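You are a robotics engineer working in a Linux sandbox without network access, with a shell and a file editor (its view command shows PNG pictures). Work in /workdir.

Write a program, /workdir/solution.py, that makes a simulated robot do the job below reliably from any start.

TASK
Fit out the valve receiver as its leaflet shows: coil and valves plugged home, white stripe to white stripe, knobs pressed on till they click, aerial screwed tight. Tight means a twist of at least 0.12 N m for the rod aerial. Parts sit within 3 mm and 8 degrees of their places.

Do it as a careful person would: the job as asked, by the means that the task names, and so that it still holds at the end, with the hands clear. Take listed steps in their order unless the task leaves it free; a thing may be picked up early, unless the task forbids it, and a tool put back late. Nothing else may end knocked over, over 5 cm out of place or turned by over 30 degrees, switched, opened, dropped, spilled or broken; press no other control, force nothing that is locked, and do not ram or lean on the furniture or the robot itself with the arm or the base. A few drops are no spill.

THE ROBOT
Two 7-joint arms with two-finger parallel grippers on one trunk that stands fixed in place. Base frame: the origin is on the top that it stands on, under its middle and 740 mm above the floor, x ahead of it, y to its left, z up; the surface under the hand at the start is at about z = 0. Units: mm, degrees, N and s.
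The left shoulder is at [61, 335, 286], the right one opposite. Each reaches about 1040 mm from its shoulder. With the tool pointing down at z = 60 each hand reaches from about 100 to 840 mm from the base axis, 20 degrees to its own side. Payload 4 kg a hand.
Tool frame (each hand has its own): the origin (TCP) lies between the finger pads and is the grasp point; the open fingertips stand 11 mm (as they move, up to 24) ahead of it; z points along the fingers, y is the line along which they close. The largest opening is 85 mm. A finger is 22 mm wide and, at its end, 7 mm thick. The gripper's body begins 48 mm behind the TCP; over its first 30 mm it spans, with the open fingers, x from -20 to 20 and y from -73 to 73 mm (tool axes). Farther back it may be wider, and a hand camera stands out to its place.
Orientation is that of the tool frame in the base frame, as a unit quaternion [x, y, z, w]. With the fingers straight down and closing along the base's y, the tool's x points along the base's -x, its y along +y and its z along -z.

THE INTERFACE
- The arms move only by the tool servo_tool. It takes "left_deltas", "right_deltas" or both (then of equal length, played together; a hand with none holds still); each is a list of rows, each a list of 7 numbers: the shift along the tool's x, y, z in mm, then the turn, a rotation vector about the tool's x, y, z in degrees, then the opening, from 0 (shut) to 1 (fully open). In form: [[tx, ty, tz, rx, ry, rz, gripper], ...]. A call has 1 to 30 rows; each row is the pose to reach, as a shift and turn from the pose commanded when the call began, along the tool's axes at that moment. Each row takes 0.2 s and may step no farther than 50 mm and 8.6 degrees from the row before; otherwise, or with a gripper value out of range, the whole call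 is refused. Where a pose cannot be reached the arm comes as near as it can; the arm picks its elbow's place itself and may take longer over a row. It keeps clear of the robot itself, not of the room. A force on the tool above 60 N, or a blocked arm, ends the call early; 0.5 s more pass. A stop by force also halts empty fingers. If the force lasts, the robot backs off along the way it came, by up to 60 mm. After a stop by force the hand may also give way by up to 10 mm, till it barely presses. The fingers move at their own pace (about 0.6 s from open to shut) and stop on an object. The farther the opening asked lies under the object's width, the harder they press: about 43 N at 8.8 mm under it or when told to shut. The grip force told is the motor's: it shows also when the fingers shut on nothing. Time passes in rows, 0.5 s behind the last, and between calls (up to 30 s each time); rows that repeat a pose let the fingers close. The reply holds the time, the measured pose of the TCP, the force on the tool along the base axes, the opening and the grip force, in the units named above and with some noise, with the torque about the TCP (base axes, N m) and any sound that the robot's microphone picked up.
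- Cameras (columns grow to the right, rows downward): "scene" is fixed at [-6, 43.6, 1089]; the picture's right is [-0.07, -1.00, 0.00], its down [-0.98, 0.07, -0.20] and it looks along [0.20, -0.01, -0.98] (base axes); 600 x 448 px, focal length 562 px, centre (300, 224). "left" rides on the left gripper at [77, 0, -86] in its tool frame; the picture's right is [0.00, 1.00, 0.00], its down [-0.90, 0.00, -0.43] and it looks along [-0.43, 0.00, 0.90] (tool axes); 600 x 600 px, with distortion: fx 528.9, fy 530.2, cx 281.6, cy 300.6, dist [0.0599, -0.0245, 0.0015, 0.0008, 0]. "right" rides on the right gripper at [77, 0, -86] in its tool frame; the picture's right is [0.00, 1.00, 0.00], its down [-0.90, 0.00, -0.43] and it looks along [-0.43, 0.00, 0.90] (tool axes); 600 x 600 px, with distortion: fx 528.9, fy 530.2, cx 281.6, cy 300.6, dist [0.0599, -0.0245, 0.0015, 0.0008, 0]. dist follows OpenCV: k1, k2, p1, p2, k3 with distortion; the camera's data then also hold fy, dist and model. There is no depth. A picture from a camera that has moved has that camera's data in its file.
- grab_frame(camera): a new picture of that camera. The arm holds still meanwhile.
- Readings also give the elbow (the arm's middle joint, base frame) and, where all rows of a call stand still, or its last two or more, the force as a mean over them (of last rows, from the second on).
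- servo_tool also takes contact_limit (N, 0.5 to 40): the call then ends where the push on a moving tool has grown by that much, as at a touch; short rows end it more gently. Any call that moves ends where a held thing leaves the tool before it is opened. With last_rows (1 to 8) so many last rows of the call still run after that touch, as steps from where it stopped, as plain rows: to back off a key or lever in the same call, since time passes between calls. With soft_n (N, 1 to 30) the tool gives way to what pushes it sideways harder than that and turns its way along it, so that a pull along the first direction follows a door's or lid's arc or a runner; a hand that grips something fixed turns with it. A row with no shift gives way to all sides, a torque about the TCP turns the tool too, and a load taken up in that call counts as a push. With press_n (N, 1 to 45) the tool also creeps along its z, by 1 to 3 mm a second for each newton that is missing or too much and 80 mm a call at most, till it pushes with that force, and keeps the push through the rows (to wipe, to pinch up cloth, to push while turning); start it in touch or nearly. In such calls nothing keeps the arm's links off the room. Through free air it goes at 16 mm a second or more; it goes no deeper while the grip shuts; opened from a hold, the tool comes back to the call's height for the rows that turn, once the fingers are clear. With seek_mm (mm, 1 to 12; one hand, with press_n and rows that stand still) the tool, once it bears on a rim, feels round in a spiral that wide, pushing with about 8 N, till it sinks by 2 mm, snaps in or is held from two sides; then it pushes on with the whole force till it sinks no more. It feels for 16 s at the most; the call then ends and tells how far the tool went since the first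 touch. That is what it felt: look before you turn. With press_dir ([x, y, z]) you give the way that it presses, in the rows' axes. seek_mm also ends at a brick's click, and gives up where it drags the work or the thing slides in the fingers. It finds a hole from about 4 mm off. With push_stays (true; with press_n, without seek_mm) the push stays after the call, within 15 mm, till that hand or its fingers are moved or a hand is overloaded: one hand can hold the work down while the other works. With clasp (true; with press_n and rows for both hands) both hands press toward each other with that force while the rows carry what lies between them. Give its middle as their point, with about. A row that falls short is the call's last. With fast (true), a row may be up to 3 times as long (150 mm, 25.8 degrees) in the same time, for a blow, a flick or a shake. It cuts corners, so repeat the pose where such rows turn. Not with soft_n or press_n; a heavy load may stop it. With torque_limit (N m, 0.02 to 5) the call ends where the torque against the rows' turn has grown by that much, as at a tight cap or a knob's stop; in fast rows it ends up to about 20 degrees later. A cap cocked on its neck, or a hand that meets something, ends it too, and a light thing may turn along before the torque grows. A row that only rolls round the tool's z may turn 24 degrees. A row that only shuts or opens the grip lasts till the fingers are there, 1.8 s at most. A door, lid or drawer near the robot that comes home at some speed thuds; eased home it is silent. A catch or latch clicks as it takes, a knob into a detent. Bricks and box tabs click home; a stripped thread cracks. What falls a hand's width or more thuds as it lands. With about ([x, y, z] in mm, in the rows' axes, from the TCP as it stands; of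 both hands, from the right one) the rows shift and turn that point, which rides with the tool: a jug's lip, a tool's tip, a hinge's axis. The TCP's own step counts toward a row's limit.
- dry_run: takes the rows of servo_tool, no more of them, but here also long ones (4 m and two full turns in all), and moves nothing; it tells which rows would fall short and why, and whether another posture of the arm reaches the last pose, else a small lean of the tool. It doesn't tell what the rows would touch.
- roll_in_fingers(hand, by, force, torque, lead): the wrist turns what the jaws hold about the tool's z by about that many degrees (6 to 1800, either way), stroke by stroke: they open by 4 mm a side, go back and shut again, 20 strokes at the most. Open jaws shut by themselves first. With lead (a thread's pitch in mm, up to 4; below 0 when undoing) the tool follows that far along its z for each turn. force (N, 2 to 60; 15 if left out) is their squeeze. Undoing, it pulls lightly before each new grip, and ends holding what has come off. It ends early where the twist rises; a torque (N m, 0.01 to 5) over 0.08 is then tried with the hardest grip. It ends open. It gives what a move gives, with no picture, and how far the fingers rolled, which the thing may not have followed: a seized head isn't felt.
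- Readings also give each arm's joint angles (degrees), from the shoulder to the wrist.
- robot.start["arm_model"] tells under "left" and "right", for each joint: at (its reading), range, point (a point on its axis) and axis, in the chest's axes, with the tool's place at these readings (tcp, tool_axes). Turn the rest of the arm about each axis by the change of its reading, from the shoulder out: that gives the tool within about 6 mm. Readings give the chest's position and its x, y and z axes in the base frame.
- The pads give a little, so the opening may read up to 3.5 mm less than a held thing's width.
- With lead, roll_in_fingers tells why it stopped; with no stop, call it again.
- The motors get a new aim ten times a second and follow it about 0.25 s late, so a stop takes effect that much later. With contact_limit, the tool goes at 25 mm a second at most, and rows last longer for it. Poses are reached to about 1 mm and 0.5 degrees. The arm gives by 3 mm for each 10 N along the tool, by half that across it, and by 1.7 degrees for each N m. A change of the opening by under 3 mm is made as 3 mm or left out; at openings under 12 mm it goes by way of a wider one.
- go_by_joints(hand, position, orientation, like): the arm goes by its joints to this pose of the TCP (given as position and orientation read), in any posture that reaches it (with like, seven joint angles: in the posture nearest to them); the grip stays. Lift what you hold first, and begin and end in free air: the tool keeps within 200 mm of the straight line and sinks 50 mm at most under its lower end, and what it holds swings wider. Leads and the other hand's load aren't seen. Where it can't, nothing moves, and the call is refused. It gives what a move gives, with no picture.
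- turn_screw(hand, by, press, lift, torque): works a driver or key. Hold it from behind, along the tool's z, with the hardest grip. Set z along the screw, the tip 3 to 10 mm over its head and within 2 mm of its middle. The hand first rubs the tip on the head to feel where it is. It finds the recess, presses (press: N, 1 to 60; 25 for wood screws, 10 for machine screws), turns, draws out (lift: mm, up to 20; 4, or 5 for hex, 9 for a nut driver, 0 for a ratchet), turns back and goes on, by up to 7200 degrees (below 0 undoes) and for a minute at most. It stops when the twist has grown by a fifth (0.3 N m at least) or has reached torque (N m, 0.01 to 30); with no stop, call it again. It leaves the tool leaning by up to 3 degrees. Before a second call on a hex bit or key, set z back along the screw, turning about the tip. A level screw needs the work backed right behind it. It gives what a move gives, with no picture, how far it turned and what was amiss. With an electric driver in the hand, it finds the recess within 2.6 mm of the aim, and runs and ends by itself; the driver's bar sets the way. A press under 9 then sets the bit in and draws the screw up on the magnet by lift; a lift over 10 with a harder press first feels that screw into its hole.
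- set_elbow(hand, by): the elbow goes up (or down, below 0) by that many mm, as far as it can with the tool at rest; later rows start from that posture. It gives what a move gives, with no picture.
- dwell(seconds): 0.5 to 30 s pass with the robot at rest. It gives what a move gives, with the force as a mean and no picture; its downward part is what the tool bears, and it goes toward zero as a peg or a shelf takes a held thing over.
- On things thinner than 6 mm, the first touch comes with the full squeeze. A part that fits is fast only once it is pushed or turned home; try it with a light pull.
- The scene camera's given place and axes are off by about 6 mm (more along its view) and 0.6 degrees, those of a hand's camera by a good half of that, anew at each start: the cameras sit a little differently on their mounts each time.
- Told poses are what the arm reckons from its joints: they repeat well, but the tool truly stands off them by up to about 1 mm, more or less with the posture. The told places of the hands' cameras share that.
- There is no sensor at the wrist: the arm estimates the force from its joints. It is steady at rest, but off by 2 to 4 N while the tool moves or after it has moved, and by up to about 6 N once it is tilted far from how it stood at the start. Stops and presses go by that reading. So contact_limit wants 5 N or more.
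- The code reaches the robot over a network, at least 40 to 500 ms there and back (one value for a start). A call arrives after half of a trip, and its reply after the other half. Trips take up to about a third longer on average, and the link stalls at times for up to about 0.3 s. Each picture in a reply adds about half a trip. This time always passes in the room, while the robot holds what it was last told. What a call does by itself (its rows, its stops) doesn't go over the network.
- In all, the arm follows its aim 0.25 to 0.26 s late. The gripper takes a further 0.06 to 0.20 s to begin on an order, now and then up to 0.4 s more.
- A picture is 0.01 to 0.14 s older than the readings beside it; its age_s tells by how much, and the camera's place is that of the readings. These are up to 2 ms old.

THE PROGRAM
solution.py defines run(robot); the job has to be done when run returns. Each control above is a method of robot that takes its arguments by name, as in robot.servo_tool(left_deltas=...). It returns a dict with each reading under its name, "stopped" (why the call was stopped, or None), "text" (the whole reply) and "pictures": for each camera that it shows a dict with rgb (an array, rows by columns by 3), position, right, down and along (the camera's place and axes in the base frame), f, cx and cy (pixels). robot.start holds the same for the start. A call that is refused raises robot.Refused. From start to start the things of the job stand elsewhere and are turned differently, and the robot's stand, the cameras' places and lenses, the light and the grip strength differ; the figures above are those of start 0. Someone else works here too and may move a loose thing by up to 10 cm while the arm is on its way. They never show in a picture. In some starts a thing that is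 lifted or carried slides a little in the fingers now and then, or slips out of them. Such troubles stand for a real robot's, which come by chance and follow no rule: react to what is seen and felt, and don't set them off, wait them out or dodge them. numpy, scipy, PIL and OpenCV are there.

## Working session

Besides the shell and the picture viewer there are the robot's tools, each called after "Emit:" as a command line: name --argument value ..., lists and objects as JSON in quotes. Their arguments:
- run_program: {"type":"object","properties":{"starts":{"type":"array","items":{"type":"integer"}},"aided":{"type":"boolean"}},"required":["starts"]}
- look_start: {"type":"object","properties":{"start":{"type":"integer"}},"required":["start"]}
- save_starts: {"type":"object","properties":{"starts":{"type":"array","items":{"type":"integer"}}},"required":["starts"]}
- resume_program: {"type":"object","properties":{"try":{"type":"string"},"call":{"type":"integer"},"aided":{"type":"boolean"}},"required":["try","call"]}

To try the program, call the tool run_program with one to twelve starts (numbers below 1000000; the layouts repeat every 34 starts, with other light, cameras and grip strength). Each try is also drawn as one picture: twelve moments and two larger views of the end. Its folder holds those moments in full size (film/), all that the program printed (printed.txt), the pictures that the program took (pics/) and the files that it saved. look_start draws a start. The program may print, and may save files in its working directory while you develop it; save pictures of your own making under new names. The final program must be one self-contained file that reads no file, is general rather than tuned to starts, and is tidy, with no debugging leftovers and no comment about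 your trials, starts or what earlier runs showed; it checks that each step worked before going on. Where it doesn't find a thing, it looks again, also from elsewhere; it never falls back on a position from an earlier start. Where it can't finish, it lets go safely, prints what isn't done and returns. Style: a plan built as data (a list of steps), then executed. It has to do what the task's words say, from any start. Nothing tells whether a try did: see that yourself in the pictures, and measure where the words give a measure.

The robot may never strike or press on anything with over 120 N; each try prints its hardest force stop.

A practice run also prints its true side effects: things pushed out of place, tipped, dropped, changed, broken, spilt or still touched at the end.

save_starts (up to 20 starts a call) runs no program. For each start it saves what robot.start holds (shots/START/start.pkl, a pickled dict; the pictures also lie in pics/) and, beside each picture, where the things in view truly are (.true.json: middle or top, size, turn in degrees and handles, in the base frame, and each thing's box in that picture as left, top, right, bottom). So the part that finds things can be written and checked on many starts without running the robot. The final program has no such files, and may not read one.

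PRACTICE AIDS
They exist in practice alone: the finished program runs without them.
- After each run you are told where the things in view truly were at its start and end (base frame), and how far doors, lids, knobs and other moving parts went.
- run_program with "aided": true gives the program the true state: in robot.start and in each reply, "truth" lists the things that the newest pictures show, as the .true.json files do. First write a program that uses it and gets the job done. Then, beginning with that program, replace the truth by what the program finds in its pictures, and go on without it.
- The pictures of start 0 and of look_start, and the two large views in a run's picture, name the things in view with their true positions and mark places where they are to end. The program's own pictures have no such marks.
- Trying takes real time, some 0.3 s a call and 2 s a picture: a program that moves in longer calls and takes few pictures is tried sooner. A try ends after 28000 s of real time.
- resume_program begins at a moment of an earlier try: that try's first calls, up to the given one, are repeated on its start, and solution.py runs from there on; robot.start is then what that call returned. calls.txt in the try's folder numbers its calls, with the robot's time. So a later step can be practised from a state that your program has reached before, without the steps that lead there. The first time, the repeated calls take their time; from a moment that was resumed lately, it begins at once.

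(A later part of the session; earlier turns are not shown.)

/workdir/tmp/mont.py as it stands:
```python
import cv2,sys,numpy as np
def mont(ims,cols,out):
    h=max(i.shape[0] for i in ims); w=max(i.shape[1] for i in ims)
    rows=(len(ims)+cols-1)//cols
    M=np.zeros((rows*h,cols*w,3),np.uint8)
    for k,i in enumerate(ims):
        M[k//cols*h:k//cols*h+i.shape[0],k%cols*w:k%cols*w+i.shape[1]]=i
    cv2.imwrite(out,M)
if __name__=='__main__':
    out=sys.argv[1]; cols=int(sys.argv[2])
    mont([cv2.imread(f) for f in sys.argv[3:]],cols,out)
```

```bash
cd /workdir && cat dev/s8_job.py dev/wrap.py dev/mk.py dev/rp.py
```

```text
# ---------------------------------------------------------------------------------------------
# The job
# ---------------------------------------------------------------------------------------------

SEARCH_ORDER = [RED, ORANGE_KNOB, COIL, AERIAL, GOLD, CREAM_KNOB, SILVER, CLEAR]  # the plainest first
SURVEY = [("left", 310), ("right", -450), ("right", -200), ("left", 50)]


class Job:
    def __init__(self, robot):
        self.scene = Scene()
        self.left, self.right = self.hands = [Hand(robot, side, self.scene) for side in ("left", "right")]
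        self.left.other, self.right.other = self.right, self.left
        self.failed_grasps, self.overview = [], []

    # Looking

    def look_over_table(self, lean=0.0):
        """Pictures of the whole table from high above, looking back towards the robot by so many degrees."""
        views = []
        for side, y in SURVEY:
            hand = getattr(self, side)
            if abs(y - hand.other.pose[1, 3]) < 330:
                hand.other.park()
            hand.travel(aimed((340 + 3 * lean, y, 500), turn(y=lean)[:3, :3] @ -UP, (1, 0, 0)))
            if not hand.part:
                hand.set_jaws(FULL_OPENING)
            views.append(hand.look().behind(hand.solids()[4:] if hand.part else []))
        return views

    def find_receiver(self):
        for lean in (0, 20, -10):
            self.overview = self.look_over_table(lean)
            if self.scene.find_board(self.overview) and self.scene.find_cabinet(self.overview):
                return
        raise Trouble("the receiver is not to be seen")

    def calibrate(self):
        """Find how each camera sits on its hand, by turning the hand over the cabinet."""
        scene, views = self.scene, []
        for hand in self.hands:
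            hand.other.park()
            middle, own = np.r_[scene.cabinet[:2, 3], CRUISE + 30], []
            for swing in sorted((-110, 0, 110), key=lambda swing: swing * hand.sign):
                hand.travel(pointing_down(middle, hand.arm.outward(middle) + swing))
                own.append(hand.look())
            if not scene.confirm_cabinet(own[-1:]):
                scene.find_cabinet(own)
            found = scene.fit_cabinet(scene.cabinet, own, (3, 3, 1.5, 1, 1, 1), (3, 0.4), (5, 3, 2, 1, 0.5))
            if found.support < OUTLINE_SEEN:
                raise Trouble(f"the {hand.side} camera does not show the cabinet where it should")
            scene.cabinet = found.pose
            views += self.remount(found.mounts, own)
        scene.find_board(self.overview)
        found = scene.fit_cabinet(scene.cabinet, views + self.overview, (3, 3, 1.5, 1, 1, 1), (3, 0.4), (2, 1, 0.5, 0.3))
        if found.support >= OUTLINE_SEEN:
            scene.cabinet = found.pose
            self.remount(found.mounts, [])

    def remount(self, mounts, views):
        for side, mount in mounts.items():
            getattr(self, side).mount = getattr(self, side).mount @ mount
        self.overview, views = ([view.at(view.pose @ mounts.get(view.camera, np.eye(4))) for view in group]
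                                for group in (self.overview, views))
        return views

    def find_parts(self):
        self.scene.find_board(self.overview)
        for part in SEARCH_ORDER:
            self.scene.find(part, self.overview)

    def find_again(self, part):
        scene = self.scene
        for lean in (0, 20):
            views = self.look_over_table(lean)
            if not scene.confirm_cabinet(views):
                scene.find_cabinet(views)
            for other in SEARCH_ORDER:
                if other not in scene.seated and not (other in scene.loose and scene.confirm(other, views)):
                    scene.loose.pop(other, None)
                    scene.find(other, views, (BOARD_TOP, CABINET_TOP + PANEL) if other is part else (BOARD_TOP,))
            if part in scene.loose:
                return
        raise Trouble(f"the {part.name} is not to be seen")

    # Getting hold of a part

    def holder(self, part):
        return next((hand for hand in self.hands if hand.part is part), None)

    def pickers(self, part):
        """The hands that may pick the part up, so that the one that ends up with it reaches its place."""
        above = pointing_down(self.scene.seat(part)[:3, 3] + (part.crown + 100) * UP)
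        fitters = [hand for hand in self.hands if hand.arm.reaches(above)] or self.hands
        return fitters if upright(self.scene.loose[part]) else [hand.other for hand in fitters]

    def choose_grasp(self, part, only=None):
        """A grasp from which the part can go on to its place, or else one to move it into the open with."""
        for hands, anywhere in ((self.pickers(part), False), (self.hands, True)):
            hands = [hand for hand in hands if only in (None, hand)]
            grasp = hands and best_grasp(self.scene, part, hands, anywhere, self.failed_grasps)
            if grasp and (anywhere or grasp.cost < 45):
                return grasp
        raise Trouble(f"there is no room to take hold of the {part.name}")

    def see_closely(self, part, views):
        """Bring what is in sight up to date, and make sure of the part."""
        self.scene.refresh(views)
        if not self.scene.confirm(part, views) and not self.scene.find(part, views):
            del self.scene.loose[part]
            raise Trouble(f"the {part.name} is not where it was")

    def close_in(self, part):
        """Bring a hand to just above the part, looking on the way; returns the grasp."""
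        grasp, views = self.choose_grasp(part), []
        for _ in range(8):
            hand, goal = grasp.hand, grasp.above() if views else grasp.hover()
            if views:
                hand.set_jaws(grasp.opening)
                hand.settle(goal, 2.0)
            else:
                hand.other.park()
                hand.travel(goal, [grasp.above(), grasp.tool])
            views.append(hand.look())
            self.see_closely(part, views)
            before, grasp = grasp, self.choose_grasp(part)
            distance, angle = apart(before.tool, grasp.tool)
            if grasp.hand is not hand or distance > 30 or angle > 30:
                hand.withdraw(0)
                views = []
            elif len(views) > 1:
                return grasp
        raise Trouble(f"the {part.name} keeps turning up elsewhere")

    def pick_up(self, part):
        if part not in self.scene.loose:
            self.find_again(part)
        grasp = self.close_in(part)
        hand = grasp.hand
        self.failed_grasps.append((hand, grasp.tool))
        hand.set_jaws(grasp.opening)
        hand.settle(between(grasp.above(), grasp.tool, 0.3))
        if hand.touch_down(grasp.tool, force=8) > 3:
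            raise Trouble(f"something is in the way of the fingers at the {part.name}")
        hand.settle(grasp.tool, 1.0)
        hand.grip(part, self.scene.loose[part], grasp.width)
        self.failed_grasps.clear()
        del self.scene.loose[part]
        hand.slide(shift(z=25) @ hand.pose, 8)
        hand.withdraw(0)
        return hand

    def put_down(self, hand):
        """Lay the held part on a free spot of the board, or stand it there if it is held from above."""
        part, scene, choices = hand.part, self.scene, []
        hand.other.park()
        if self.held_from_above(hand):
            rest = np.eye(4)
        else:
            rest = inverse(frame((0, 0, 0), -inverse(hand.hold)[:3, 2] * (1, 1, 0), UP))
        rest = shift(*-apply(rest, part.middle * UP)[:2]) @ rest
        rest = shift(z=BOARD_TOP - (placed(part.balls, rest) @ (0, 0, 1, -1)).min()) @ rest
        body = np.vstack([hand.body()[::3], hand_balls(round(hand.width + 20))[::3],
                          placed(balls([box((-38, -38, 5), (38, 38, 20), 7)]), hand.hold)])
        for x, y in itertools.product(range(-100, 101, 25), range(-330, 331, 30)):
            tools = np.array([scene.board @ shift(x, y) @ turn(z=yaw) @ rest @ inverse(hand.hold)
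                              for yaw in range(0, 360, 45)])
            gaps = clearance(placed(body, tools), hand.surroundings()[2:], 30)
            choices += [(abs(x) / 40 + np.linalg.norm(tool[:2, 3] - hand.pose[:2, 3]) / 60 - gap, tool)
                        for gap, tool in zip(gaps, tools) if gap > 3 and hand.arm.reaches(tool)]
        tool = next((tool for _, tool in sorted(choices, key=lambda choice: choice[0])
                     if hand.posture([hand.raised(tool), tool], hand.beyond_own_arm()) is not None), None)
        if tool is None:
            raise Trouble(f"there is no free spot for the {part.name}")
        hand.travel(hand.raised(tool), [tool])
        hand.settle(shift(z=20) @ tool, 2.0)
        hand.touch_down(shift(z=-4) @ tool, 2.0, 5.0)
        scene.loose[part] = hand.pose @ hand.hold
        hand.release(20)
        hand.withdraw()

    @staticmethod
    def held_from_above(hand):
        return hand.hold[2, 2] < -0.8

    def check_hold(self, hand, views, loose=(0.0, 0.0)):
        """Bring the part's pose in the hand up to date from views taken at the hand's present pose."""
        part, views = hand.part, [view.at(inverse(hand.pose) @ view.pose) for view in views]
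        pads = shift(z=fingertip(hand.width) - 11)
        best = None
        for slid, swung in [(0, 0), (0, 12), (0, -12), (8, 0), (-8, 0), (0, 25), (0, -25), (16, 0), (-16, 0)]:
            guess = pads @ turn(y=swung) @ inverse(pads) @ hand.hold @ shift(z=slid)
            found = fit(part, guess, views, (2, 2, 3, 3, 3, 0), loose)
            if best is None or found.support > best.support + 0.03:
                best = found
            if best.support > 0.7:
                break
        if best.support < 0.35:
            raise Trouble(f"the {part.name} does not show in the {hand.side} hand")
        hand.hold = best.pose

    def hand_over(self, giver):
        """The other hand takes the part by its crown."""
        taker, part = giver.other, giver.part
        self.check_hold(giver, [giver.look()])
        solids = self.scene.solids() + MAST
        meeting = next((place for place in meetings(giver)
                        if giver.posture([place], solids) is not None and taking(giver, place)), None)
        if meeting is None:
            return self.put_down(giver)
        taker.park()
        giver.travel(meeting)
        grasp = taking(giver, meeting)
        taker.set_jaws(grasp.opening)
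        taker.travel(grasp.tool @ shift(z=part.crown - part.length - 25), [grasp.tool])
        self.check_hold(giver, [giver.look(), taker.look()], (0.7, 0.1))
        grasp = taking(giver, giver.pose)
        if grasp is None or apart(taker.pose, grasp.tool)[1] > 40:
            taker.park()
            raise Trouble(f"the {part.name} has shifted in the {giver.side} hand")
        taker.settle(grasp.tool @ shift(z=part.crown - part.length - 10))
        if taker.touch_down(grasp.tool, force=8) > 3:
            raise Trouble(f"something is in the way of the fingers at the {part.name}")
        taker.grip(part, giver.pose @ giver.hold, grasp.width)
        giver.release(30)
        giver.slide(giver.pose @ shift(z=-50))

    def inspect(self, hand):
        """Show the held valve to the other camera from all sides: where are its pins, and where is its stripe?"""
        part, viewer, views = hand.part, hand.other, []
        show = frame(STAGE, (0, hand.sign, 1), (-1, 0, 0))
        shows = [show @ turn(z=spin) @ turn(y=180) @ shift(z=-part.crown - 23) for spin in (-120, 0, 120)]
        shows.sort(key=lambda place: self.roll_between(hand, place))
        viewer.set_jaws(FULL_OPENING)
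        if np.linalg.norm(hand.pose[:3, 3] - STAGE) > 150:
            viewer.park()
            hand.travel(shows[0])
        viewer.travel(frame(apply(show, (0, 0, -5)), (0, hand.sign, -1), -show[:3, 2]) @ shift(z=-62))
        for place in shows:
            hand.travel(place)
            view = viewer.look()
            views.append(view.at(inverse(hand.pose) @ view.pose))
        found = fit(part, hand.hold, views, (2, 2, 4, 3, 3, 0), (1.5, 0.3))
        azimuth = stripe_azimuth(found.pose, found.views)
        if found.support < 0.45 or azimuth is None:
            raise Trouble(f"the stripe of the {part.name} does not show")
        found = fit(dataclasses.replace(part, keyed=True), found.pose @ turn(z=azimuth + 90), found.views,
                    (1, 1, 1, 1, 1, 3), (1.0, 0.2), (1.0, 0.6, 0.35))
        hand.hold = found.pose
        viewer.park()

    @staticmethod
    def roll_between(hand, place):
        roll = hand.arm.posture(place)
        return roll[6] * -np.sign(hand.joints[6] or 1) if roll is not None else 0

    # Putting a part in its place

    def line_up(self, hand, gap):
        """Bring the held part to so far above its place; returns the tool's pose with the part at home."""
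        part, scene = hand.part, self.scene
        hand.other.park()
        height = 70 + part.seat[2] * -4
        yaw = seat_pose(hand, height)

        def tool(rise):
            return scene.seat(part) @ shift(z=rise) @ turn(z=yaw) @ inverse(hand.hold)

        hand.travel(tool(height), [tool(0)])
        views = []
        for rise in (height, gap + 25):
            hand.settle(tool(rise), 1.5)
            view = hand.look()
            self.check_slip(hand, view)
            views.append(view.behind(moved(part.solids, hand.pose @ hand.hold)))
            before = scene.cabinet
            if not scene.confirm_cabinet(views) or apart(before, scene.cabinet)[0] > 8:
                hand.withdraw(0)
                self.find_receiver()
                raise Trouble("the cabinet is not where it was")
        hand.settle(tool(gap + 3), 0.5)
        return tool(0)

    def check_slip(self, hand, view):
        part, before = hand.part, hand.hold
        self.check_hold(hand, [view])
        step = inverse(before) @ hand.hold
        if part.kind == "valve":
            if np.linalg.norm(step[:2, 3]) > 1.5 or abs(step[2, 3]) > 5:
                raise Trouble(f"the {part.name} has shifted in the {hand.side} hand")
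            hand.hold = before

    def standing_proud(self, hand):
        return (inverse(self.scene.seat(hand.part)) @ hand.pose @ hand.hold)[2, 3]

    def push_home(self, hand):
        part = hand.part
        travel = 12 if part.kind == "valve" else 9
        home = self.line_up(hand, travel)
        down = -self.scene.cabinet[:3, 2]
        hand.touch_down(pose(-2 * down) @ home, 2.0)
        snapped = hand.press(down, 45 if part.kind == "knob" else 38, seek_mm=4)
        if not snapped and self.standing_proud(hand) < travel - 2:
            snapped = hand.press(down, 45)
        if not snapped and self.standing_proud(hand) > 2:
            hand.slide(pose(-40 * down) @ hand.pose, 8)
            raise Trouble(f"the {part.name} did not go home")
        self.let_go(hand)

    def let_go(self, hand):
        self.scene.seated.append(hand.part)
        hand.release()
        hand.slide(shift(z=30) @ hand.pose, 10)
        hand.withdraw(0)

    def fetch(self, part):
        """Get the part into a hand that holds it from above; returns that hand."""
        for _ in range(8):
            hand = self.holder(part)
            if hand is None:
                self.pick_up(part)
            elif self.held_from_above(hand):
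                return hand
            elif hand.held_at() < part.waist + 8:
                self.hand_over(hand)
            else:
                self.put_down(hand)
        raise Trouble(f"the {part.name} cannot be taken by its top")

    def plug_in(self, part):
        hand = self.fetch(part)
        self.inspect(hand)
        self.push_home(hand)

    def press_on(self, part):
        self.push_home(self.fetch(part))

    def screw_on(self, part):
        hand = self.fetch(part)
        home = self.line_up(hand, 7)
        hand.touch_down(home, 1.5, 5.0)
        if not 3 < self.standing_proud(hand) < 9:
            raise Trouble("the aerial does not sit on its stud")
        hand.release(18)
        self.scene.seated.append(part)
        place = apply(self.scene.seat(part), (0, 0, 105))
        grip = frame(place, -self.scene.cabinet[:3, 2], hand.pose[:3, 0])
        hand.settle(grip)
        for _ in range(8):
            text = hand.command("roll_in_fingers", hand=hand.side, by=360, force=30, torque=0.17, lead=1.0)
        hand.set_jaws(25)
        hand.withdraw()

    def clear_hands(self):
        for hand in self.hands:
            hand.withdraw()
        for hand in self.hands:
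            hand.park()

    def recover(self):
        for hand in sorted(self.hands, key=lambda hand: hand.part is not None):
            hand.withdraw(0 if hand.part else 60)


PLAN = [
    ("find the receiver", Job.find_receiver),
    ("calibrate the cameras", Job.calibrate),
    ("find the parts", Job.find_parts),
    ("plug in the green coil", Job.plug_in, COIL),
    ("plug in the red valve", Job.plug_in, RED),
    ("plug in the gold valve", Job.plug_in, GOLD),
    ("plug in the silver valve", Job.plug_in, SILVER),
    ("plug in the clear valve", Job.plug_in, CLEAR),
    ("press on the cream knob", Job.press_on, CREAM_KNOB),
    ("press on the orange knob", Job.press_on, ORANGE_KNOB),
    ("screw on the aerial", Job.screw_on, AERIAL),
    ("take the hands clear", Job.clear_hands),
]
TRIES = 4


def attempt(job, action, *arguments):
    for _ in range(TRIES):
        try:
            action(job, *arguments)
            return True
        except Trouble as trouble:
            print(f"Trouble: {trouble}.")
            with contextlib.suppress(Trouble):
                job.recover()
    return False


def run(robot):
    job = Job(robot)
    for done, (_, action, *arguments) in enumerate(PLAN):
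        if not attempt(job, action, *arguments):
            print("Not done: " + "; ".join(name for name, *_ in PLAN[done:]) + ".")
            return
    print("The receiver is fitted out.")


# ======================= DEV ONLY =======================
import pickle as _pk, time as _time, traceback as _tb, builtins as _bi
np.set_printoptions(suppress=True, precision=1, linewidth=200)
_LOG = []; _T = [0.0]; _DEPTH = [0]; _STOP_AFTER = globals().get('_STOP_AFTER')
def log(*a): _LOG.append(f"{_T[0]:6.1f} " + '  ' * _DEPTH[0] + ' '.join(str(x) for x in a))
def _six(T): return np.r_[T[:3, 3], rotation_vector(T)]
class _Rec:
    def __init__(s, robot):
        s.r = robot; s.start = robot.start; s.Refused = robot.Refused; s.calls = []; s.truth = {}
    def __getattr__(s, name):
        def call(**k):
            try: r = getattr(s.r, name)(**k)
            except s.Refused as e:
                s.calls.append((name, k, str(e))); log('REFUSED', name, e); raise
            _T[0] = r.get('t', _T[0])
            q = dict(r); q['pictures'] = {c: {a: b for a, b in p.items() if a != 'rgb'} for c, p in r.get('pictures', {}).items()}
            s.calls.append((name, k, q))
            if name != 'grab_frame':
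                h = k.get('hand') or ('left' if 'left_deltas' in k else 'right')
                extra = [l[:170] for l in r['text'].split('\n') if not l.startswith(('left', 'right', 'chest', 't:'))]
                opts = {a: b for a, b in k.items() if a in ('contact_limit', 'press_n', 'seek_mm', 'by', 'torque_limit')}
                log(f'#{len(s.calls)}', name[:5], h[0], np.array(r[h + '_position']), 'J', np.round(r[h + '_joint angles']).astype(int), 'F', np.array(r[h + '_force']), 'w', r[h + '_grip_width'], opts or '', *extra, r.get('stopped') or '')
            else: log(f'#{len(s.calls)} pic', k['camera'])
            return r
        return call
def _trace(cls, name, after=None):
    f = getattr(cls, name)
    def g(*a, **k):
        lab = ' '.join(getattr(x, 'name', None) or getattr(x, 'side', '') for x in a if isinstance(x, (Part, Hand)))
        if after is None: log('>', name, lab); _DEPTH[0] += 1
        try: r = f(*a, **k)
        except Trouble as e:
            if not getattr(e, 'seen', 0): e.seen = 1; log('TROUBLE', e)
            raise
        finally:
            if after is None: _DEPTH[0] -= 1
        if after: log(name, lab, after(r, *a))
        return r
    setattr(cls, name, g)
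_fit0 = fit
FITS = []
def fit(shape, start, views, *a, **k):
    r = _fit0(shape, start, views, *a, **k); _fit0.last = r; FITS.append((shape, start, r, len(_LOG))); del FITS[:-1]; return r
def _sc(part, S, V): return f"{judge(part, S.loose[part], S.clear_of_others(part, V))[0]:.2f} {S.loose[part][:3, 3]} {np.round(S.loose[part][:3, 2] * 100).astype(int)}" if part in S.loose else '-'
for _n in 'find_receiver calibrate find_parts find_again close_in pick_up put_down hand_over inspect line_up push_home plug_in press_on screw_on clear_hands recover start_thread run_down tighten check_seats press_down'.split():
    if hasattr(Job, _n): _trace(Job, _n)
_trace(Scene, 'find', lambda r, S, p, V, *a: f'{r} ' + _sc(p, S, V))
_trace(Scene, 'confirm', lambda r, S, p, V: f'{r} ' + _sc(p, S, V))
_trace(Scene, 'find_cabinet', lambda r, S, V: f'{r} {_six(S.cabinet) if r else 0}')
_trace(Scene, 'confirm_cabinet', lambda r, S, V: f'{_fit0.last.support:.2f} {_six(S.cabinet)}')
_trace(Job, 'choose_grasp', lambda g, J, p, *a: f'{g.hand.side} cost {g.cost:.0f} w {g.width:.0f}/{g.opening:.0f} at {g.tool[:3, 3]} lean {angle_between(g.tool[:3, 2], -UP):.0f} on part {(inverse(J.scene.loose[p]) @ g.tool)[:3, 3]}')
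_trace(Job, 'check_hold', lambda r, J, h, *a: f'{_fit0.last.support:.2f} {h.hold[:3, 3]} {np.round(h.hold[:3, 2] * 100, 1)}')
_trace(Job, 'standing_proud', lambda r, J, h: _six(inverse(J.scene.seat(h.part)) @ h.pose @ h.hold))
_sa0 = stripe_azimuth
def stripe_azimuth(*a):
    r = _sa0(*a); f = _fit0.last; log('stripe', r, f'{f.support:.2f}', f.pose[:3, 3], np.round(f.pose[:3, 2] * 100, 1), *[_six(m) for m in f.mounts.values()]); return r
PLAN[:] = [(n, getattr(Job, a.__name__ if a.__name__ != 'g' else ''), *r) for n, a, *r in PLAN]
if _STOP_AFTER: del PLAN[_STOP_AFTER:]
_run0 = run; _init0 = Job.__init__; JOB = []
def _init(s, r): _init0(s, r); JOB.append(s)
Job.__init__ = _init
def print(*a):
    log('PRINT', *a); _bi.print(f'[{_T[0]:.0f}]', *a)
def run(robot, save=True):
    rec = _Rec(robot); t0 = _time.process_time()
    try: _run0(rec)
    except Exception: print(_tb.format_exc()[-900:])
    finally:
        if save:
            open('log.txt', 'w').write('\n'.join(_LOG))
            st = dict(robot.start); st['pictures'] = {}
            S = JOB[0].scene
            _pk.dump(dict(start=st, calls=rec.calls, scene=(S.board, S.leaflet, S.cabinet, {p.name: T for p, T in S.loose.items()}), mounts=[h.mount for h in JOB[0].hands]), open('rec.pkl', 'wb'))
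        _bi.print(f'cpu {_time.process_time() - t0:.0f} t {_T[0]:.0f}')
import glob,sys
src=''.join(open(f).read() for f in sorted(glob.glob('/workdir/dev/s[0-9]_*.py')))
open('/workdir/dev/sol.py','w').write(src)
mode=sys.argv[1] if len(sys.argv)>1 else ''
dev=src+(f'\n_STOP_AFTER={int(sys.argv[2])}\n' if len(sys.argv)>2 else '')+open('/workdir/dev/wrap.py').read()
open('/workdir/dev/soldev.py','w').write(dev)
if mode=='dev': open('/workdir/solution.py','w').write(dev)
if mode=='final': open('/workdir/solution.py','w').write(src)
"""offline replay: exec(open) the run's own solution.py (or current dev source) against its recorded replies"""
import sys,pickle,glob,cv2,numpy as np,types,os
sys.path.insert(0,'/workdir/dev'); sys.path.insert(0,'/workdir/tmp')
from mont import mont
class Refused(Exception): pass
class End(BaseException): pass
class Replay:
    Refused=Refused
    def __init__(s,d,upto=None):
        s.d=d; r=pickle.load(open(d+'/rec.pkl','rb')); s.start=r['start']; s.calls=r['calls']; s.n=0; s.upto=upto or len(s.calls)
        s.files=sorted((f for f in glob.glob(d+'/pics/*.png') if not os.path.basename(f).startswith('000_')),key=lambda f:int(os.path.basename(f).split('_')[0])); s.k=0
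    def __getattr__(s,name):
        def call(**k):
            if s.n>=s.upto: raise End
            n,a,r=s.calls[s.n]; s.n+=1
            if n!=name: print('DIVERGED at',s.n,n,name); raise End
            if isinstance(r,str): raise Refused(r)
            r=dict(r); r['pictures']={c:dict(p) for c,p in r['pictures'].items()}
            for c,p in r['pictures'].items():
                p['rgb']=cv2.imread(s.files[s.k])[...,::-1]; s.k+=1
            return r
        return call
def module(path):
    m=types.ModuleType('m'); sys.modules['m']=m; exec(compile(open(path).read(),path,'exec'),m.__dict__); return m
def draw(m,shape,T,v,size=300,half=75,text=''):
    L=v.at(m.inverse(T)@v.pose); P,D=shape.edges(L.pose[:3,3]); uv,ok=L.sees(P)
    c0=np.array([[0,0,shape.middle]]); c=L.sees(c0)[0][0]; h=half*v.focal[0]/np.linalg.norm(L.pose[:3,3]-c0); s=size/2/h
    im=cv2.warpAffine(v.rgb[...,::-1].astype(np.uint8),np.array([[s,0,size/2-s*c[0]],[0,s,size/2-s*c[1]]]),(size,size),flags=cv2.INTER_CUBIC)
    for u,o in zip((uv-c)*s+size/2,ok): cv2.circle(im,(int(u[0]*8),int(u[1]*8)),3,(0,255,0) if o else (0,0,255),-1,cv2.LINE_AA,3)
    cv2.putText(im,text,(3,12),0,0.42,(0,255,255),1)
    return im
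def fits(d,upto=None,keep=lambda n,shape,fn:True):
    """replays and returns the module and all fits as (call number, caller, shape, start, result, views)"""
    m=module(d+'/solution.py'); R=Replay(d,upto); out=[]; f0=m._fit0
    def f(shape,start,views,*a,**k):
        r=f0(shape,start,views,*a,**k); fr=sys._getframe(2); names=[]
        while fr and len(names)<4: names.append(fr.f_code.co_name); fr=fr.f_back
        fn='<'.join(names)
        if keep(R.n,shape,fn): out.append((R.n,fn,shape,start,r,views))
        return r
    m._fit0=f; m._bi=types.SimpleNamespace(print=lambda *a:None)
    try: m.run(R,save=False)
    except End: pass
    return m,out
if __name__=='__main__':
    d=sys.argv[1]; ns=[int(x) for x in sys.argv[2].split(',')]; name=sys.argv[3]; half=float(sys.argv[4]) if len(sys.argv)>4 else 70
    m,F=fits(d,max(ns),lambda n,s,fn:n in ns and name in getattr(s,'name','cab') and '_sc' not in fn)
    ims=[]
    for n in ns:
        c=[f for f in F if f[0]==n]
        if c:
            f=c[-1] if 'check_hold' not in c[-1][1] else max(c,key=lambda f:f[4].support)
            ims+=[draw(m,f[2],f[4].pose,v,400,half,f'#{n} {f[1][:24]} {f[4].support:.2f}') for v in f[4].views[-4:]]
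    mont(ims,min(4,len(ims)),'/workdir/tmp/a.png')
```

```bash
cd /workdir && ls runs | tail -22; ls runs/018*; grep -n "push_home" runs/018*/log.txt; awk 'NR>=1' runs/018*/log.txt | sed -n 1,140p | cut -c1-210
```

```text
008_start4
009_start4
010_start4
011_start4
012_start4
013_start4
014_start4
015_start4
016_start0
016_start1
016_start10
016_start11
016_start2
016_start3
016_start4
016_start5
016_start6
016_start7
016_start8
016_start9
017_start4
018_start4
calls.txt
film
film.png
log.txt
pics
printed.txt
rec.pkl
solution.py
89: 179.9   > push_home left
189: 327.1   > push_home right
208: 354.2   > push_home right
241: 413.9   > push_home right
260: 441.2   > push_home right
324: 533.5   > push_home left
390: 626.5   > push_home right
409: 653.9   > push_home right
482: 764.6   > push_home right
500: 790.9   > push_home right
541: 855.5   > push_home left
   0.0 > find_receiver 
   9.0   #1 go_by l [307.4 309.9 389.3] J [  8 -28  -1 116   4  67 -10] F [0.3 0.  1.2] w 85.1  
   9.0   #2 pic left
  14.6   #3 go_by r [ 307.4 -450.3  389.9] J [-49 -20  -1 112 -20  72  51] F [0.5 1.4 0.7] w 85.1  
  14.6   #4 pic right
  20.7   #5 go_by r [ 307.2 -199.9  388.5] J [ 46 -20  -1 112  19  71 -51] F [ 0.2 -1.2  1.3] w 85.1  
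  20.7   #6 pic right
  24.2   #7 go_by r [ 340.5 -329.9  329.7] J [  2  -4   2 106   0  78   0] F [0.3 0.6 0.9] w 85.1  
  28.2   #8 go_by l [307.6  49.8 389.1] J [ 62  -1  -5  98  24  74 -72] F [-1.3  2.5  1.8] w 85.1  
  28.2   #9 pic left
  28.2   find_cabinet  True [328.4 -69.2  87.5  -0.1  -0.8 -93.4]
  28.2 > calibrate 
  32.4   #10 go_by r [ 282.6 -485.2  329.6] J [-30  -5   5 107   0  78   0] F [2.  0.3 0.9] w 85.1  
  42.3   #11 go_by l [328.2 -68.9 249.9] J [ 54  26  -3  83   1  71 109] F [-0.4 -0.2  2.6] w 85.1  
  42.3   #12 pic left
  48.8   #13 go_by l [328.2 -69.1 249.9] J [56 26  0 83  0 71  0] F [ 1.  -0.4  0.5] w 85.1  
  48.8   #14 pic left
  55.2   #15 go_by l [328.7 -69.4 249.6] J [  57   26    2   84   -1   70 -109] F [1.1 0.  1.6] w 85.1  
  55.2   #16 pic left
  55.2   confirm_cabinet  0.83 [328.4 -70.5  87.7  -0.2  -0.4 -93.1]
  61.9   #17 go_by l [332.2 354.  330.1] J [ -3  -5   2 107   0  78   0] F [ 1.5 -1.7  1.9] w 85.1  
  68.3   #18 go_by r [329.2 -68.5 250.2] J [ 44  13   0 103   0  64 110] F [ 2.  -1.1  0.8] w 85.1  
  68.3   #19 pic right
  74.8   #20 go_by r [329.2 -68.5 250.2] J [ 44  13   0 103   0  64   0] F [ 0.9  0.6 -0.5] w 85.1  
  74.8   #21 pic right
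  81.3   #22 go_by r [329.  -68.9 249.4] J [  45   12    2  104    0   64 -109] F [0.  0.5 0.1] w 85.1  
  81.3   #23 pic right
  81.3   confirm_cabinet  0.88 [330.3 -68.1  86.9  -0.2  -0.1 -93.4]
  81.3 > find_parts 
  81.3   find red valve True 0.59 [215.8  -8.3  16.3] [-33  94   6]
  81.3   find orange knob True 0.52 [ 394.6 -393.3    7.9] [ -5   5 100]
  81.3   find green coil True 0.45 [441.8 -79.2  25.9] [  -1 -100    2]
  81.3   find rod aerial True 0.53 [ 224.1 -307.4   27.5] [ -1   0 100]
  81.3   find gold valve True 0.35 [ 193.1 -372.5   18.1] [100  -2   6]
  81.3   find cream knob True 0.50 [416.  265.2  10.1] [ -2   0 100]
  81.3   find silver valve True 0.42 [436.5 248.   24.2] [ 45 -89   4]
  81.3   find clear valve True 0.38 [344.2 342.3  23.2] [-29 -95  12]
  81.3 > plug_in green coil
  81.3   > pick_up green coil
  81.3     > close_in green coil
  81.3       choose_grasp green coil right cost 24 w 29/49 at [449.6 -90.   43.8] lean 24 on part [-17.7   7.9  11. ]
  99.9       #24 go_by r [474.1 -89.  244.3] J [  25   43    2   59  -10  100 -114] F [0.9 0.1 0.8] w 85.1  
  99.9       #25 pic right
  99.9       confirm_cabinet  0.83 [329.1 -68.2  89.2  -0.3   0.1 -93.4]
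  99.9       confirm green coil True 0.32 [442.1 -78.5  26. ] [  -2 -100   -1]
  99.9       confirm silver valve True 0.43 [437.7 248.   22.8] [ 43 -90   7]
  99.9       confirm green coil True 0.34 [444.6 -81.   37.4] [ -7 -97 -22]
  99.9       choose_grasp green coil right cost 19 w 29/49 at [450.3 -95.4  49.6] lean 27 on part [-15.    6.6  11. ]
 103.2       #26 servo r [473.9 -88.9 244.6] J [  25   43    2   60  -10  100 -114] F [1.  0.1 0.9] w 49.3  
 105.0       #27 servo r [ 474.1 -108.8  103.2] J [ 14  47  -2  81 -18  72 -99] F [ 2.6 -0.7 -0.4] w 49.3  
 105.0       #28 pic right
 105.0       confirm_cabinet  0.78 [329.3 -68.3  89.5  -0.4  -0.  -93.3]
 105.0       confirm green coil True 0.28 [443.8 -81.1  31.5] [ -7 -98 -17]
 105.0       confirm silver valve True 0.43 [437.7 247.6  23. ] [ 43 -90   7]
 105.0       confirm green coil True 0.28 [443.9 -81.4  31.5] [ -7 -98 -16]
 105.0       choose_grasp green coil right cost 20 w 29/49 at [450.8 -95.7  47.2] lean 26 on part [-17.8   7.8  11. ]
 107.8     #29 servo r [ 467.5 -103.4   85.6] J [  17   48   -1   82  -17   70 -102] F [2.9 0.1 0.6] w 49.3  
 110.4     #30 servo r [451.5 -95.1  47. ] J [  18   51   -2   85  -18   64 -100] F [ 3.1 -0.7  0.8] w 49.3 {'contact_limit': 8} 
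 111.6     #31 servo r [451.2 -95.1  47.1] J [  18   51   -2   85  -18   65 -100] F [ 2.1 -0.7  1.8] w 30.4  
 113.2     #32 servo r [451.2 -95.6  72.6] J [  18   48   -1   85  -18   67 -101] F [ 2.   0.1 -2.8] w 30.4  
 115.2     #33 servo r [450.8 -95.1 265.5] J [  18   35   -1   71  -17   93 -110] F [ 3.4  1.1 -0.7] w 30.4  
 115.2   > hand_over right
 115.2     #34 pic right
 115.2     check_hold right 0.36 [-11.6  -0.8  25.2] [ 97.7   3.  -21. ]
 127.1     #35 go_by r [350.8 -15.8 291.1] J [ 23   7   1 116 -48  51  98] F [1.7 0.4 2.1] w 30.4  
 128.4     #36 servo l [332.3 353.8 330. ] J [ -3  -5   2 107   0  78   0] F [ 0.6 -0.8  1.2] w 56.3  
 131.4     #37 go_by l [349.5  66.7 358.1] J [  7   0  -6 110 -42  66   9] F [ 1.5  0.6 -0.1] w 56.3  
 131.4     #38 pic right
 131.4     #39 pic left
 131.4     check_hold right 0.29 [-11.8  -0.6  26.2] [ 97.8   2.9 -20.5]
 133.2     #40 servo l [350.9  59.  345.3] J [  8   2  -7 111 -43  64  10] F [0.6 0.9 1.8] w 56.3  
 136.5     #41 servo l [351.2  23.8 302.6] J [ 17   6  -4 115 -47  54  12] F [1.3 0.6 0.6] w 56.3 {'contact_limit': 8} 
 138.2     #42 servo l [351.4  24.2 302.3] J [ 17   6  -4 115 -47  54  12] F [0.5 0.2 0.7] w 33.3  
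 139.4     #43 servo r [350.8 -15.8 291.1] J [ 23   7   1 116 -48  51  98] F [1.8 0.5 2.3] w 61.1  
 140.6     #44 servo r [350.2 -46.7 330. ] J [ 20   2   3 113 -44  60  96] F [1.8 0.5 1.2] w 61.1  
 140.6   > inspect left
 141.6     #45 servo r [350.1 -46.7 330. ] J [ 20   2   3 113 -44  60  96] F [1.8 0.6 1.2] w 85.1  
 142.6     #46 go_by r [350.1 -46.7 330. ] J [ 20   2   3 113 -44  60  96] F [1.8 0.6 1.2] w 85.1  
 148.2     #47 go_by r [ 282.7 -486.3  329.5] J [-32  -5   3 107   0  78   0] F [2.1 0.8 0.8] w 85.1  
 152.6     #48 go_by r [349.8 -47.3 315.3] J [  6   5  -6 118 -53  59 -73] F [ 2.2 -1.3  0.3] w 85.1  
 160.0     #49 go_by l [349.8  35.3 310.4] J [ 14   5   0 119 -54  57 137] F [ 1.1  0.7 -0.2] w 33.3  
 160.0     #50 pic right
 167.6     #51 go_by l [349.7  35.6 310.7] J [ 16   5   2 119 -55  57  18] F [0.2 0.8 0.4] w 33.3  
 167.6     #52 pic right
 175.1     #53 go_by l [349.5  35.6 310.3] J [  14    5    0  119  -54   57 -103] F [ 1.9  0.1 -0.3] w 33.3  
 175.1     #54 pic right
 175.1     stripe 52.5 0.62 [-0.9 -0.8 49.4] [   0.5    1.9 -100. ] [-0.2 -1.6  2.8 -0.8 -0.   0. ]
 179.9     #55 go_by r [ 282.5 -486.5  330.5] J [-30  -5   5 107   0  78   0] F [1.3 0.8 0.3] w 85.1  
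 179.9   > push_home left
 179.9     > line_up left
 184.4       #56 go_by l [370.2  54.5 207.5] J [ 40  20  -2 102   0  57 -46] F [0.3 0.2 1. ] w 33.3  
 184.4       #57 pic left
 184.4       check_hold left 0.21 [-1.  -0.5 49.2] [  4.2   1.3 -99.9]
 184.4       confirm_cabinet  0.78 [328.8 -68.5  89.3  -0.3   0.3 -93.5]
 185.8       #58 servo l [370.5  52.8 175.4] J [ 40  23  -2 104   0  52 -46] F [0.  0.4 1.5] w 33.3  
 185.8       #59 pic left
 185.8       check_hold left 0.23 [-1.  -0.6 49.2] [  4.4   1.4 -99.9]
 185.8       confirm_cabinet  0.77 [328.7 -68.4  89.2  -0.1   0.4 -93.6]
 187.1       #60 servo l [370.4  54.2 153.8] J [ 40  24  -1 106   0  49 -46] F [0.3 0.2 0.9] w 33.3  
 188.1       #61 servo l [370.9  53.1 153.5] J [ 40  25  -1 106   0  49 -46] F [-0.2  0.9  1.5] w 33.3  
 189.2       #62 servo l [369.9  53.3 153.5] J [ 40  25  -1 106   0  49 -47] F [0.2 0.6 1.6] w 33.3  
 191.1     #63 servo l [370.7  53.3 146.8] J [ 40  26  -2 106   0  48 -46] F [ 0.5 -0.4  1.6] w 33.3 {'contact_limit': 6.0} stopped in row 7 (left hand): the force on the tool changed by as much as was asked; t
 194.4     #64 servo l [371.1  53.  138.5] J [ 40  26  -2 106   0  47 -46] F [-0.5 -0.3  3.3] w 33.3 {'press_n': 38, 'seek_mm': 4} the left tool went since the first touch: [0.1, 0.0, -8.2] heard: snap stopped 
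 195.4     #65 servo l [371.1  53.  138.4] J [ 40  26  -2 106   0  47 -46] F [ 0.  -0.8  3.1] w 45.4  
 196.8     #66 servo l [370.9  53.4 168.5] J [ 40  24  -2 104   0  52 -46] F [ 0.3  0.8 -0.6] w 45.4  
 198.2     #67 servo l [371.1  53.2 242.1] J [ 40  18  -2  97   0  65 -46] F [0.6 1.1 0.5] w 45.4  
 198.2 > plug_in red valve
 198.2   > pick_up red valve
 198.2     > close_in red valve
 198.2       choose_grasp red valve left cost 15 w 30/43 at [194.2  53.   36.3] lean 3 on part [-16.3   0.   66. ]
 202.2       #68 go_by l [194.9  50.2 244.5] J [ 61   7  -4 111   1  65   5] F [ 1.3 -2.2  0.8] w 45.4  
 202.2       #69 pic left
 202.2       confirm red valve True 0.59 [218.1  -7.   18.5] [-35  94   5]
 202.2       confirm red valve True 0.59 [218.1  -7.1  18.9] [-35  94   5]
 202.2       choose_grasp red valve right cost 43 w 29/37 at [209.8   3.7  38.6] lean 12 on part [-19.   4.  14.]
 203.8       #70 servo l [195.2  50.1 244.4] J [ 61   7  -4 111   1  65   5] F [ 1.3 -2.2  0.7] w 45.4  
 207.6       #71 go_by l [331.9 352.4 330.1] J [ -5  -5   1 107   0  78   1] F [ 0.2 -2.7  0.1] w 45.4  
 215.8       #72 go_by r [199.4  -3.8 245. ] J [  94    4   21  117    8   50 -147] F [ 2.  -0.5  0. ] w 85.1  
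 215.8       #73 pic right
 215.8       confirm red valve True 0.60 [218.   -8.4  24.5] [-35  94  -1]
 215.8       confirm red valve True 0.60 [217.9  -8.6  25.2] [-35  94  -2]
 215.8       choose_grasp red valve left cost 18 w 29/49 at [206.6  -0.8  42.7] lean 24 on part [-17.7   7.9  11. ]
 217.8       #74 servo r [199.4  -3.8 245. ] J [  94    4   21  117    8   50 -147] F [ 2.  -0.5 -0.1] w 85.1  
 226.1       #75 go_by r [ 282.5 -486.2  329.9] J [-34  -5   2 107   0  78   0] F [2.6 0.5 0.3] w 85.1  
 231.0       #76 go_by l [183.7  -8.6 244.8] J [ 88  15  -2 106  25  68 -32] F [-0.6  1.2  1.9] w 45.4  
 231.0       #77 pic left
 231.0       confirm_cabinet  0.73 [328.7 -68.9  88.8  -0.    0.3 -93.3]
 231.0       confirm red valve True 0.57 [218.3  -8.1  24.7] [-35  94  -1]
 231.0       confirm cream knob True 0.44 [416.1 264.4  10.2] [ -2  -2 100]
 231.0       confirm silver valve True 0.41 [438.2 247.7  24. ] [ 42 -91   6]
 231.0       confirm red valve True 0.57 [218.3  -8.1  24.6] [-35  94  -1]
 231.0       choose_grasp red valve right cost 19 w 29/49 at [208.3   7.5  43. ] lean 17 on part [-18.5   3.9  18. ]
 233.0       #78 servo l [183.8  -7.9 251.9] J [ 88  15  -2 106  25  69 -31] F [-0.6  0.2  0.7] w 45.4  
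 238.0       #79 go_by l [332.  352.  329.8] J [  1  -5   5 107   1  78   0] F [ 0.1 -1.9  0.6] w 45.4  
 246.6       #80 go_by r [191.9  15.6 245.2] J [ 100   16   23  104   11   67 -154] F [1.  0.1 1.4] w 85.1  
 246.6       #81 pic right
 246.6       confirm_cabinet  0.86 [328.4 -68.9  89.    0.2   0.1 -93.3]
 246.6       confirm red valve True 0.59 [218.   -7.8  22.8] [-35  94   1]
 246.6       confirm red valve True 0.59 [218.   -7.7  22.2] [-35  94   2]
 246.6       choose_grasp red valve left cost 21 w 29/42 at [208.1   7.5  41.1] lean 16 on part [-18.5   3.9  18. ]
```

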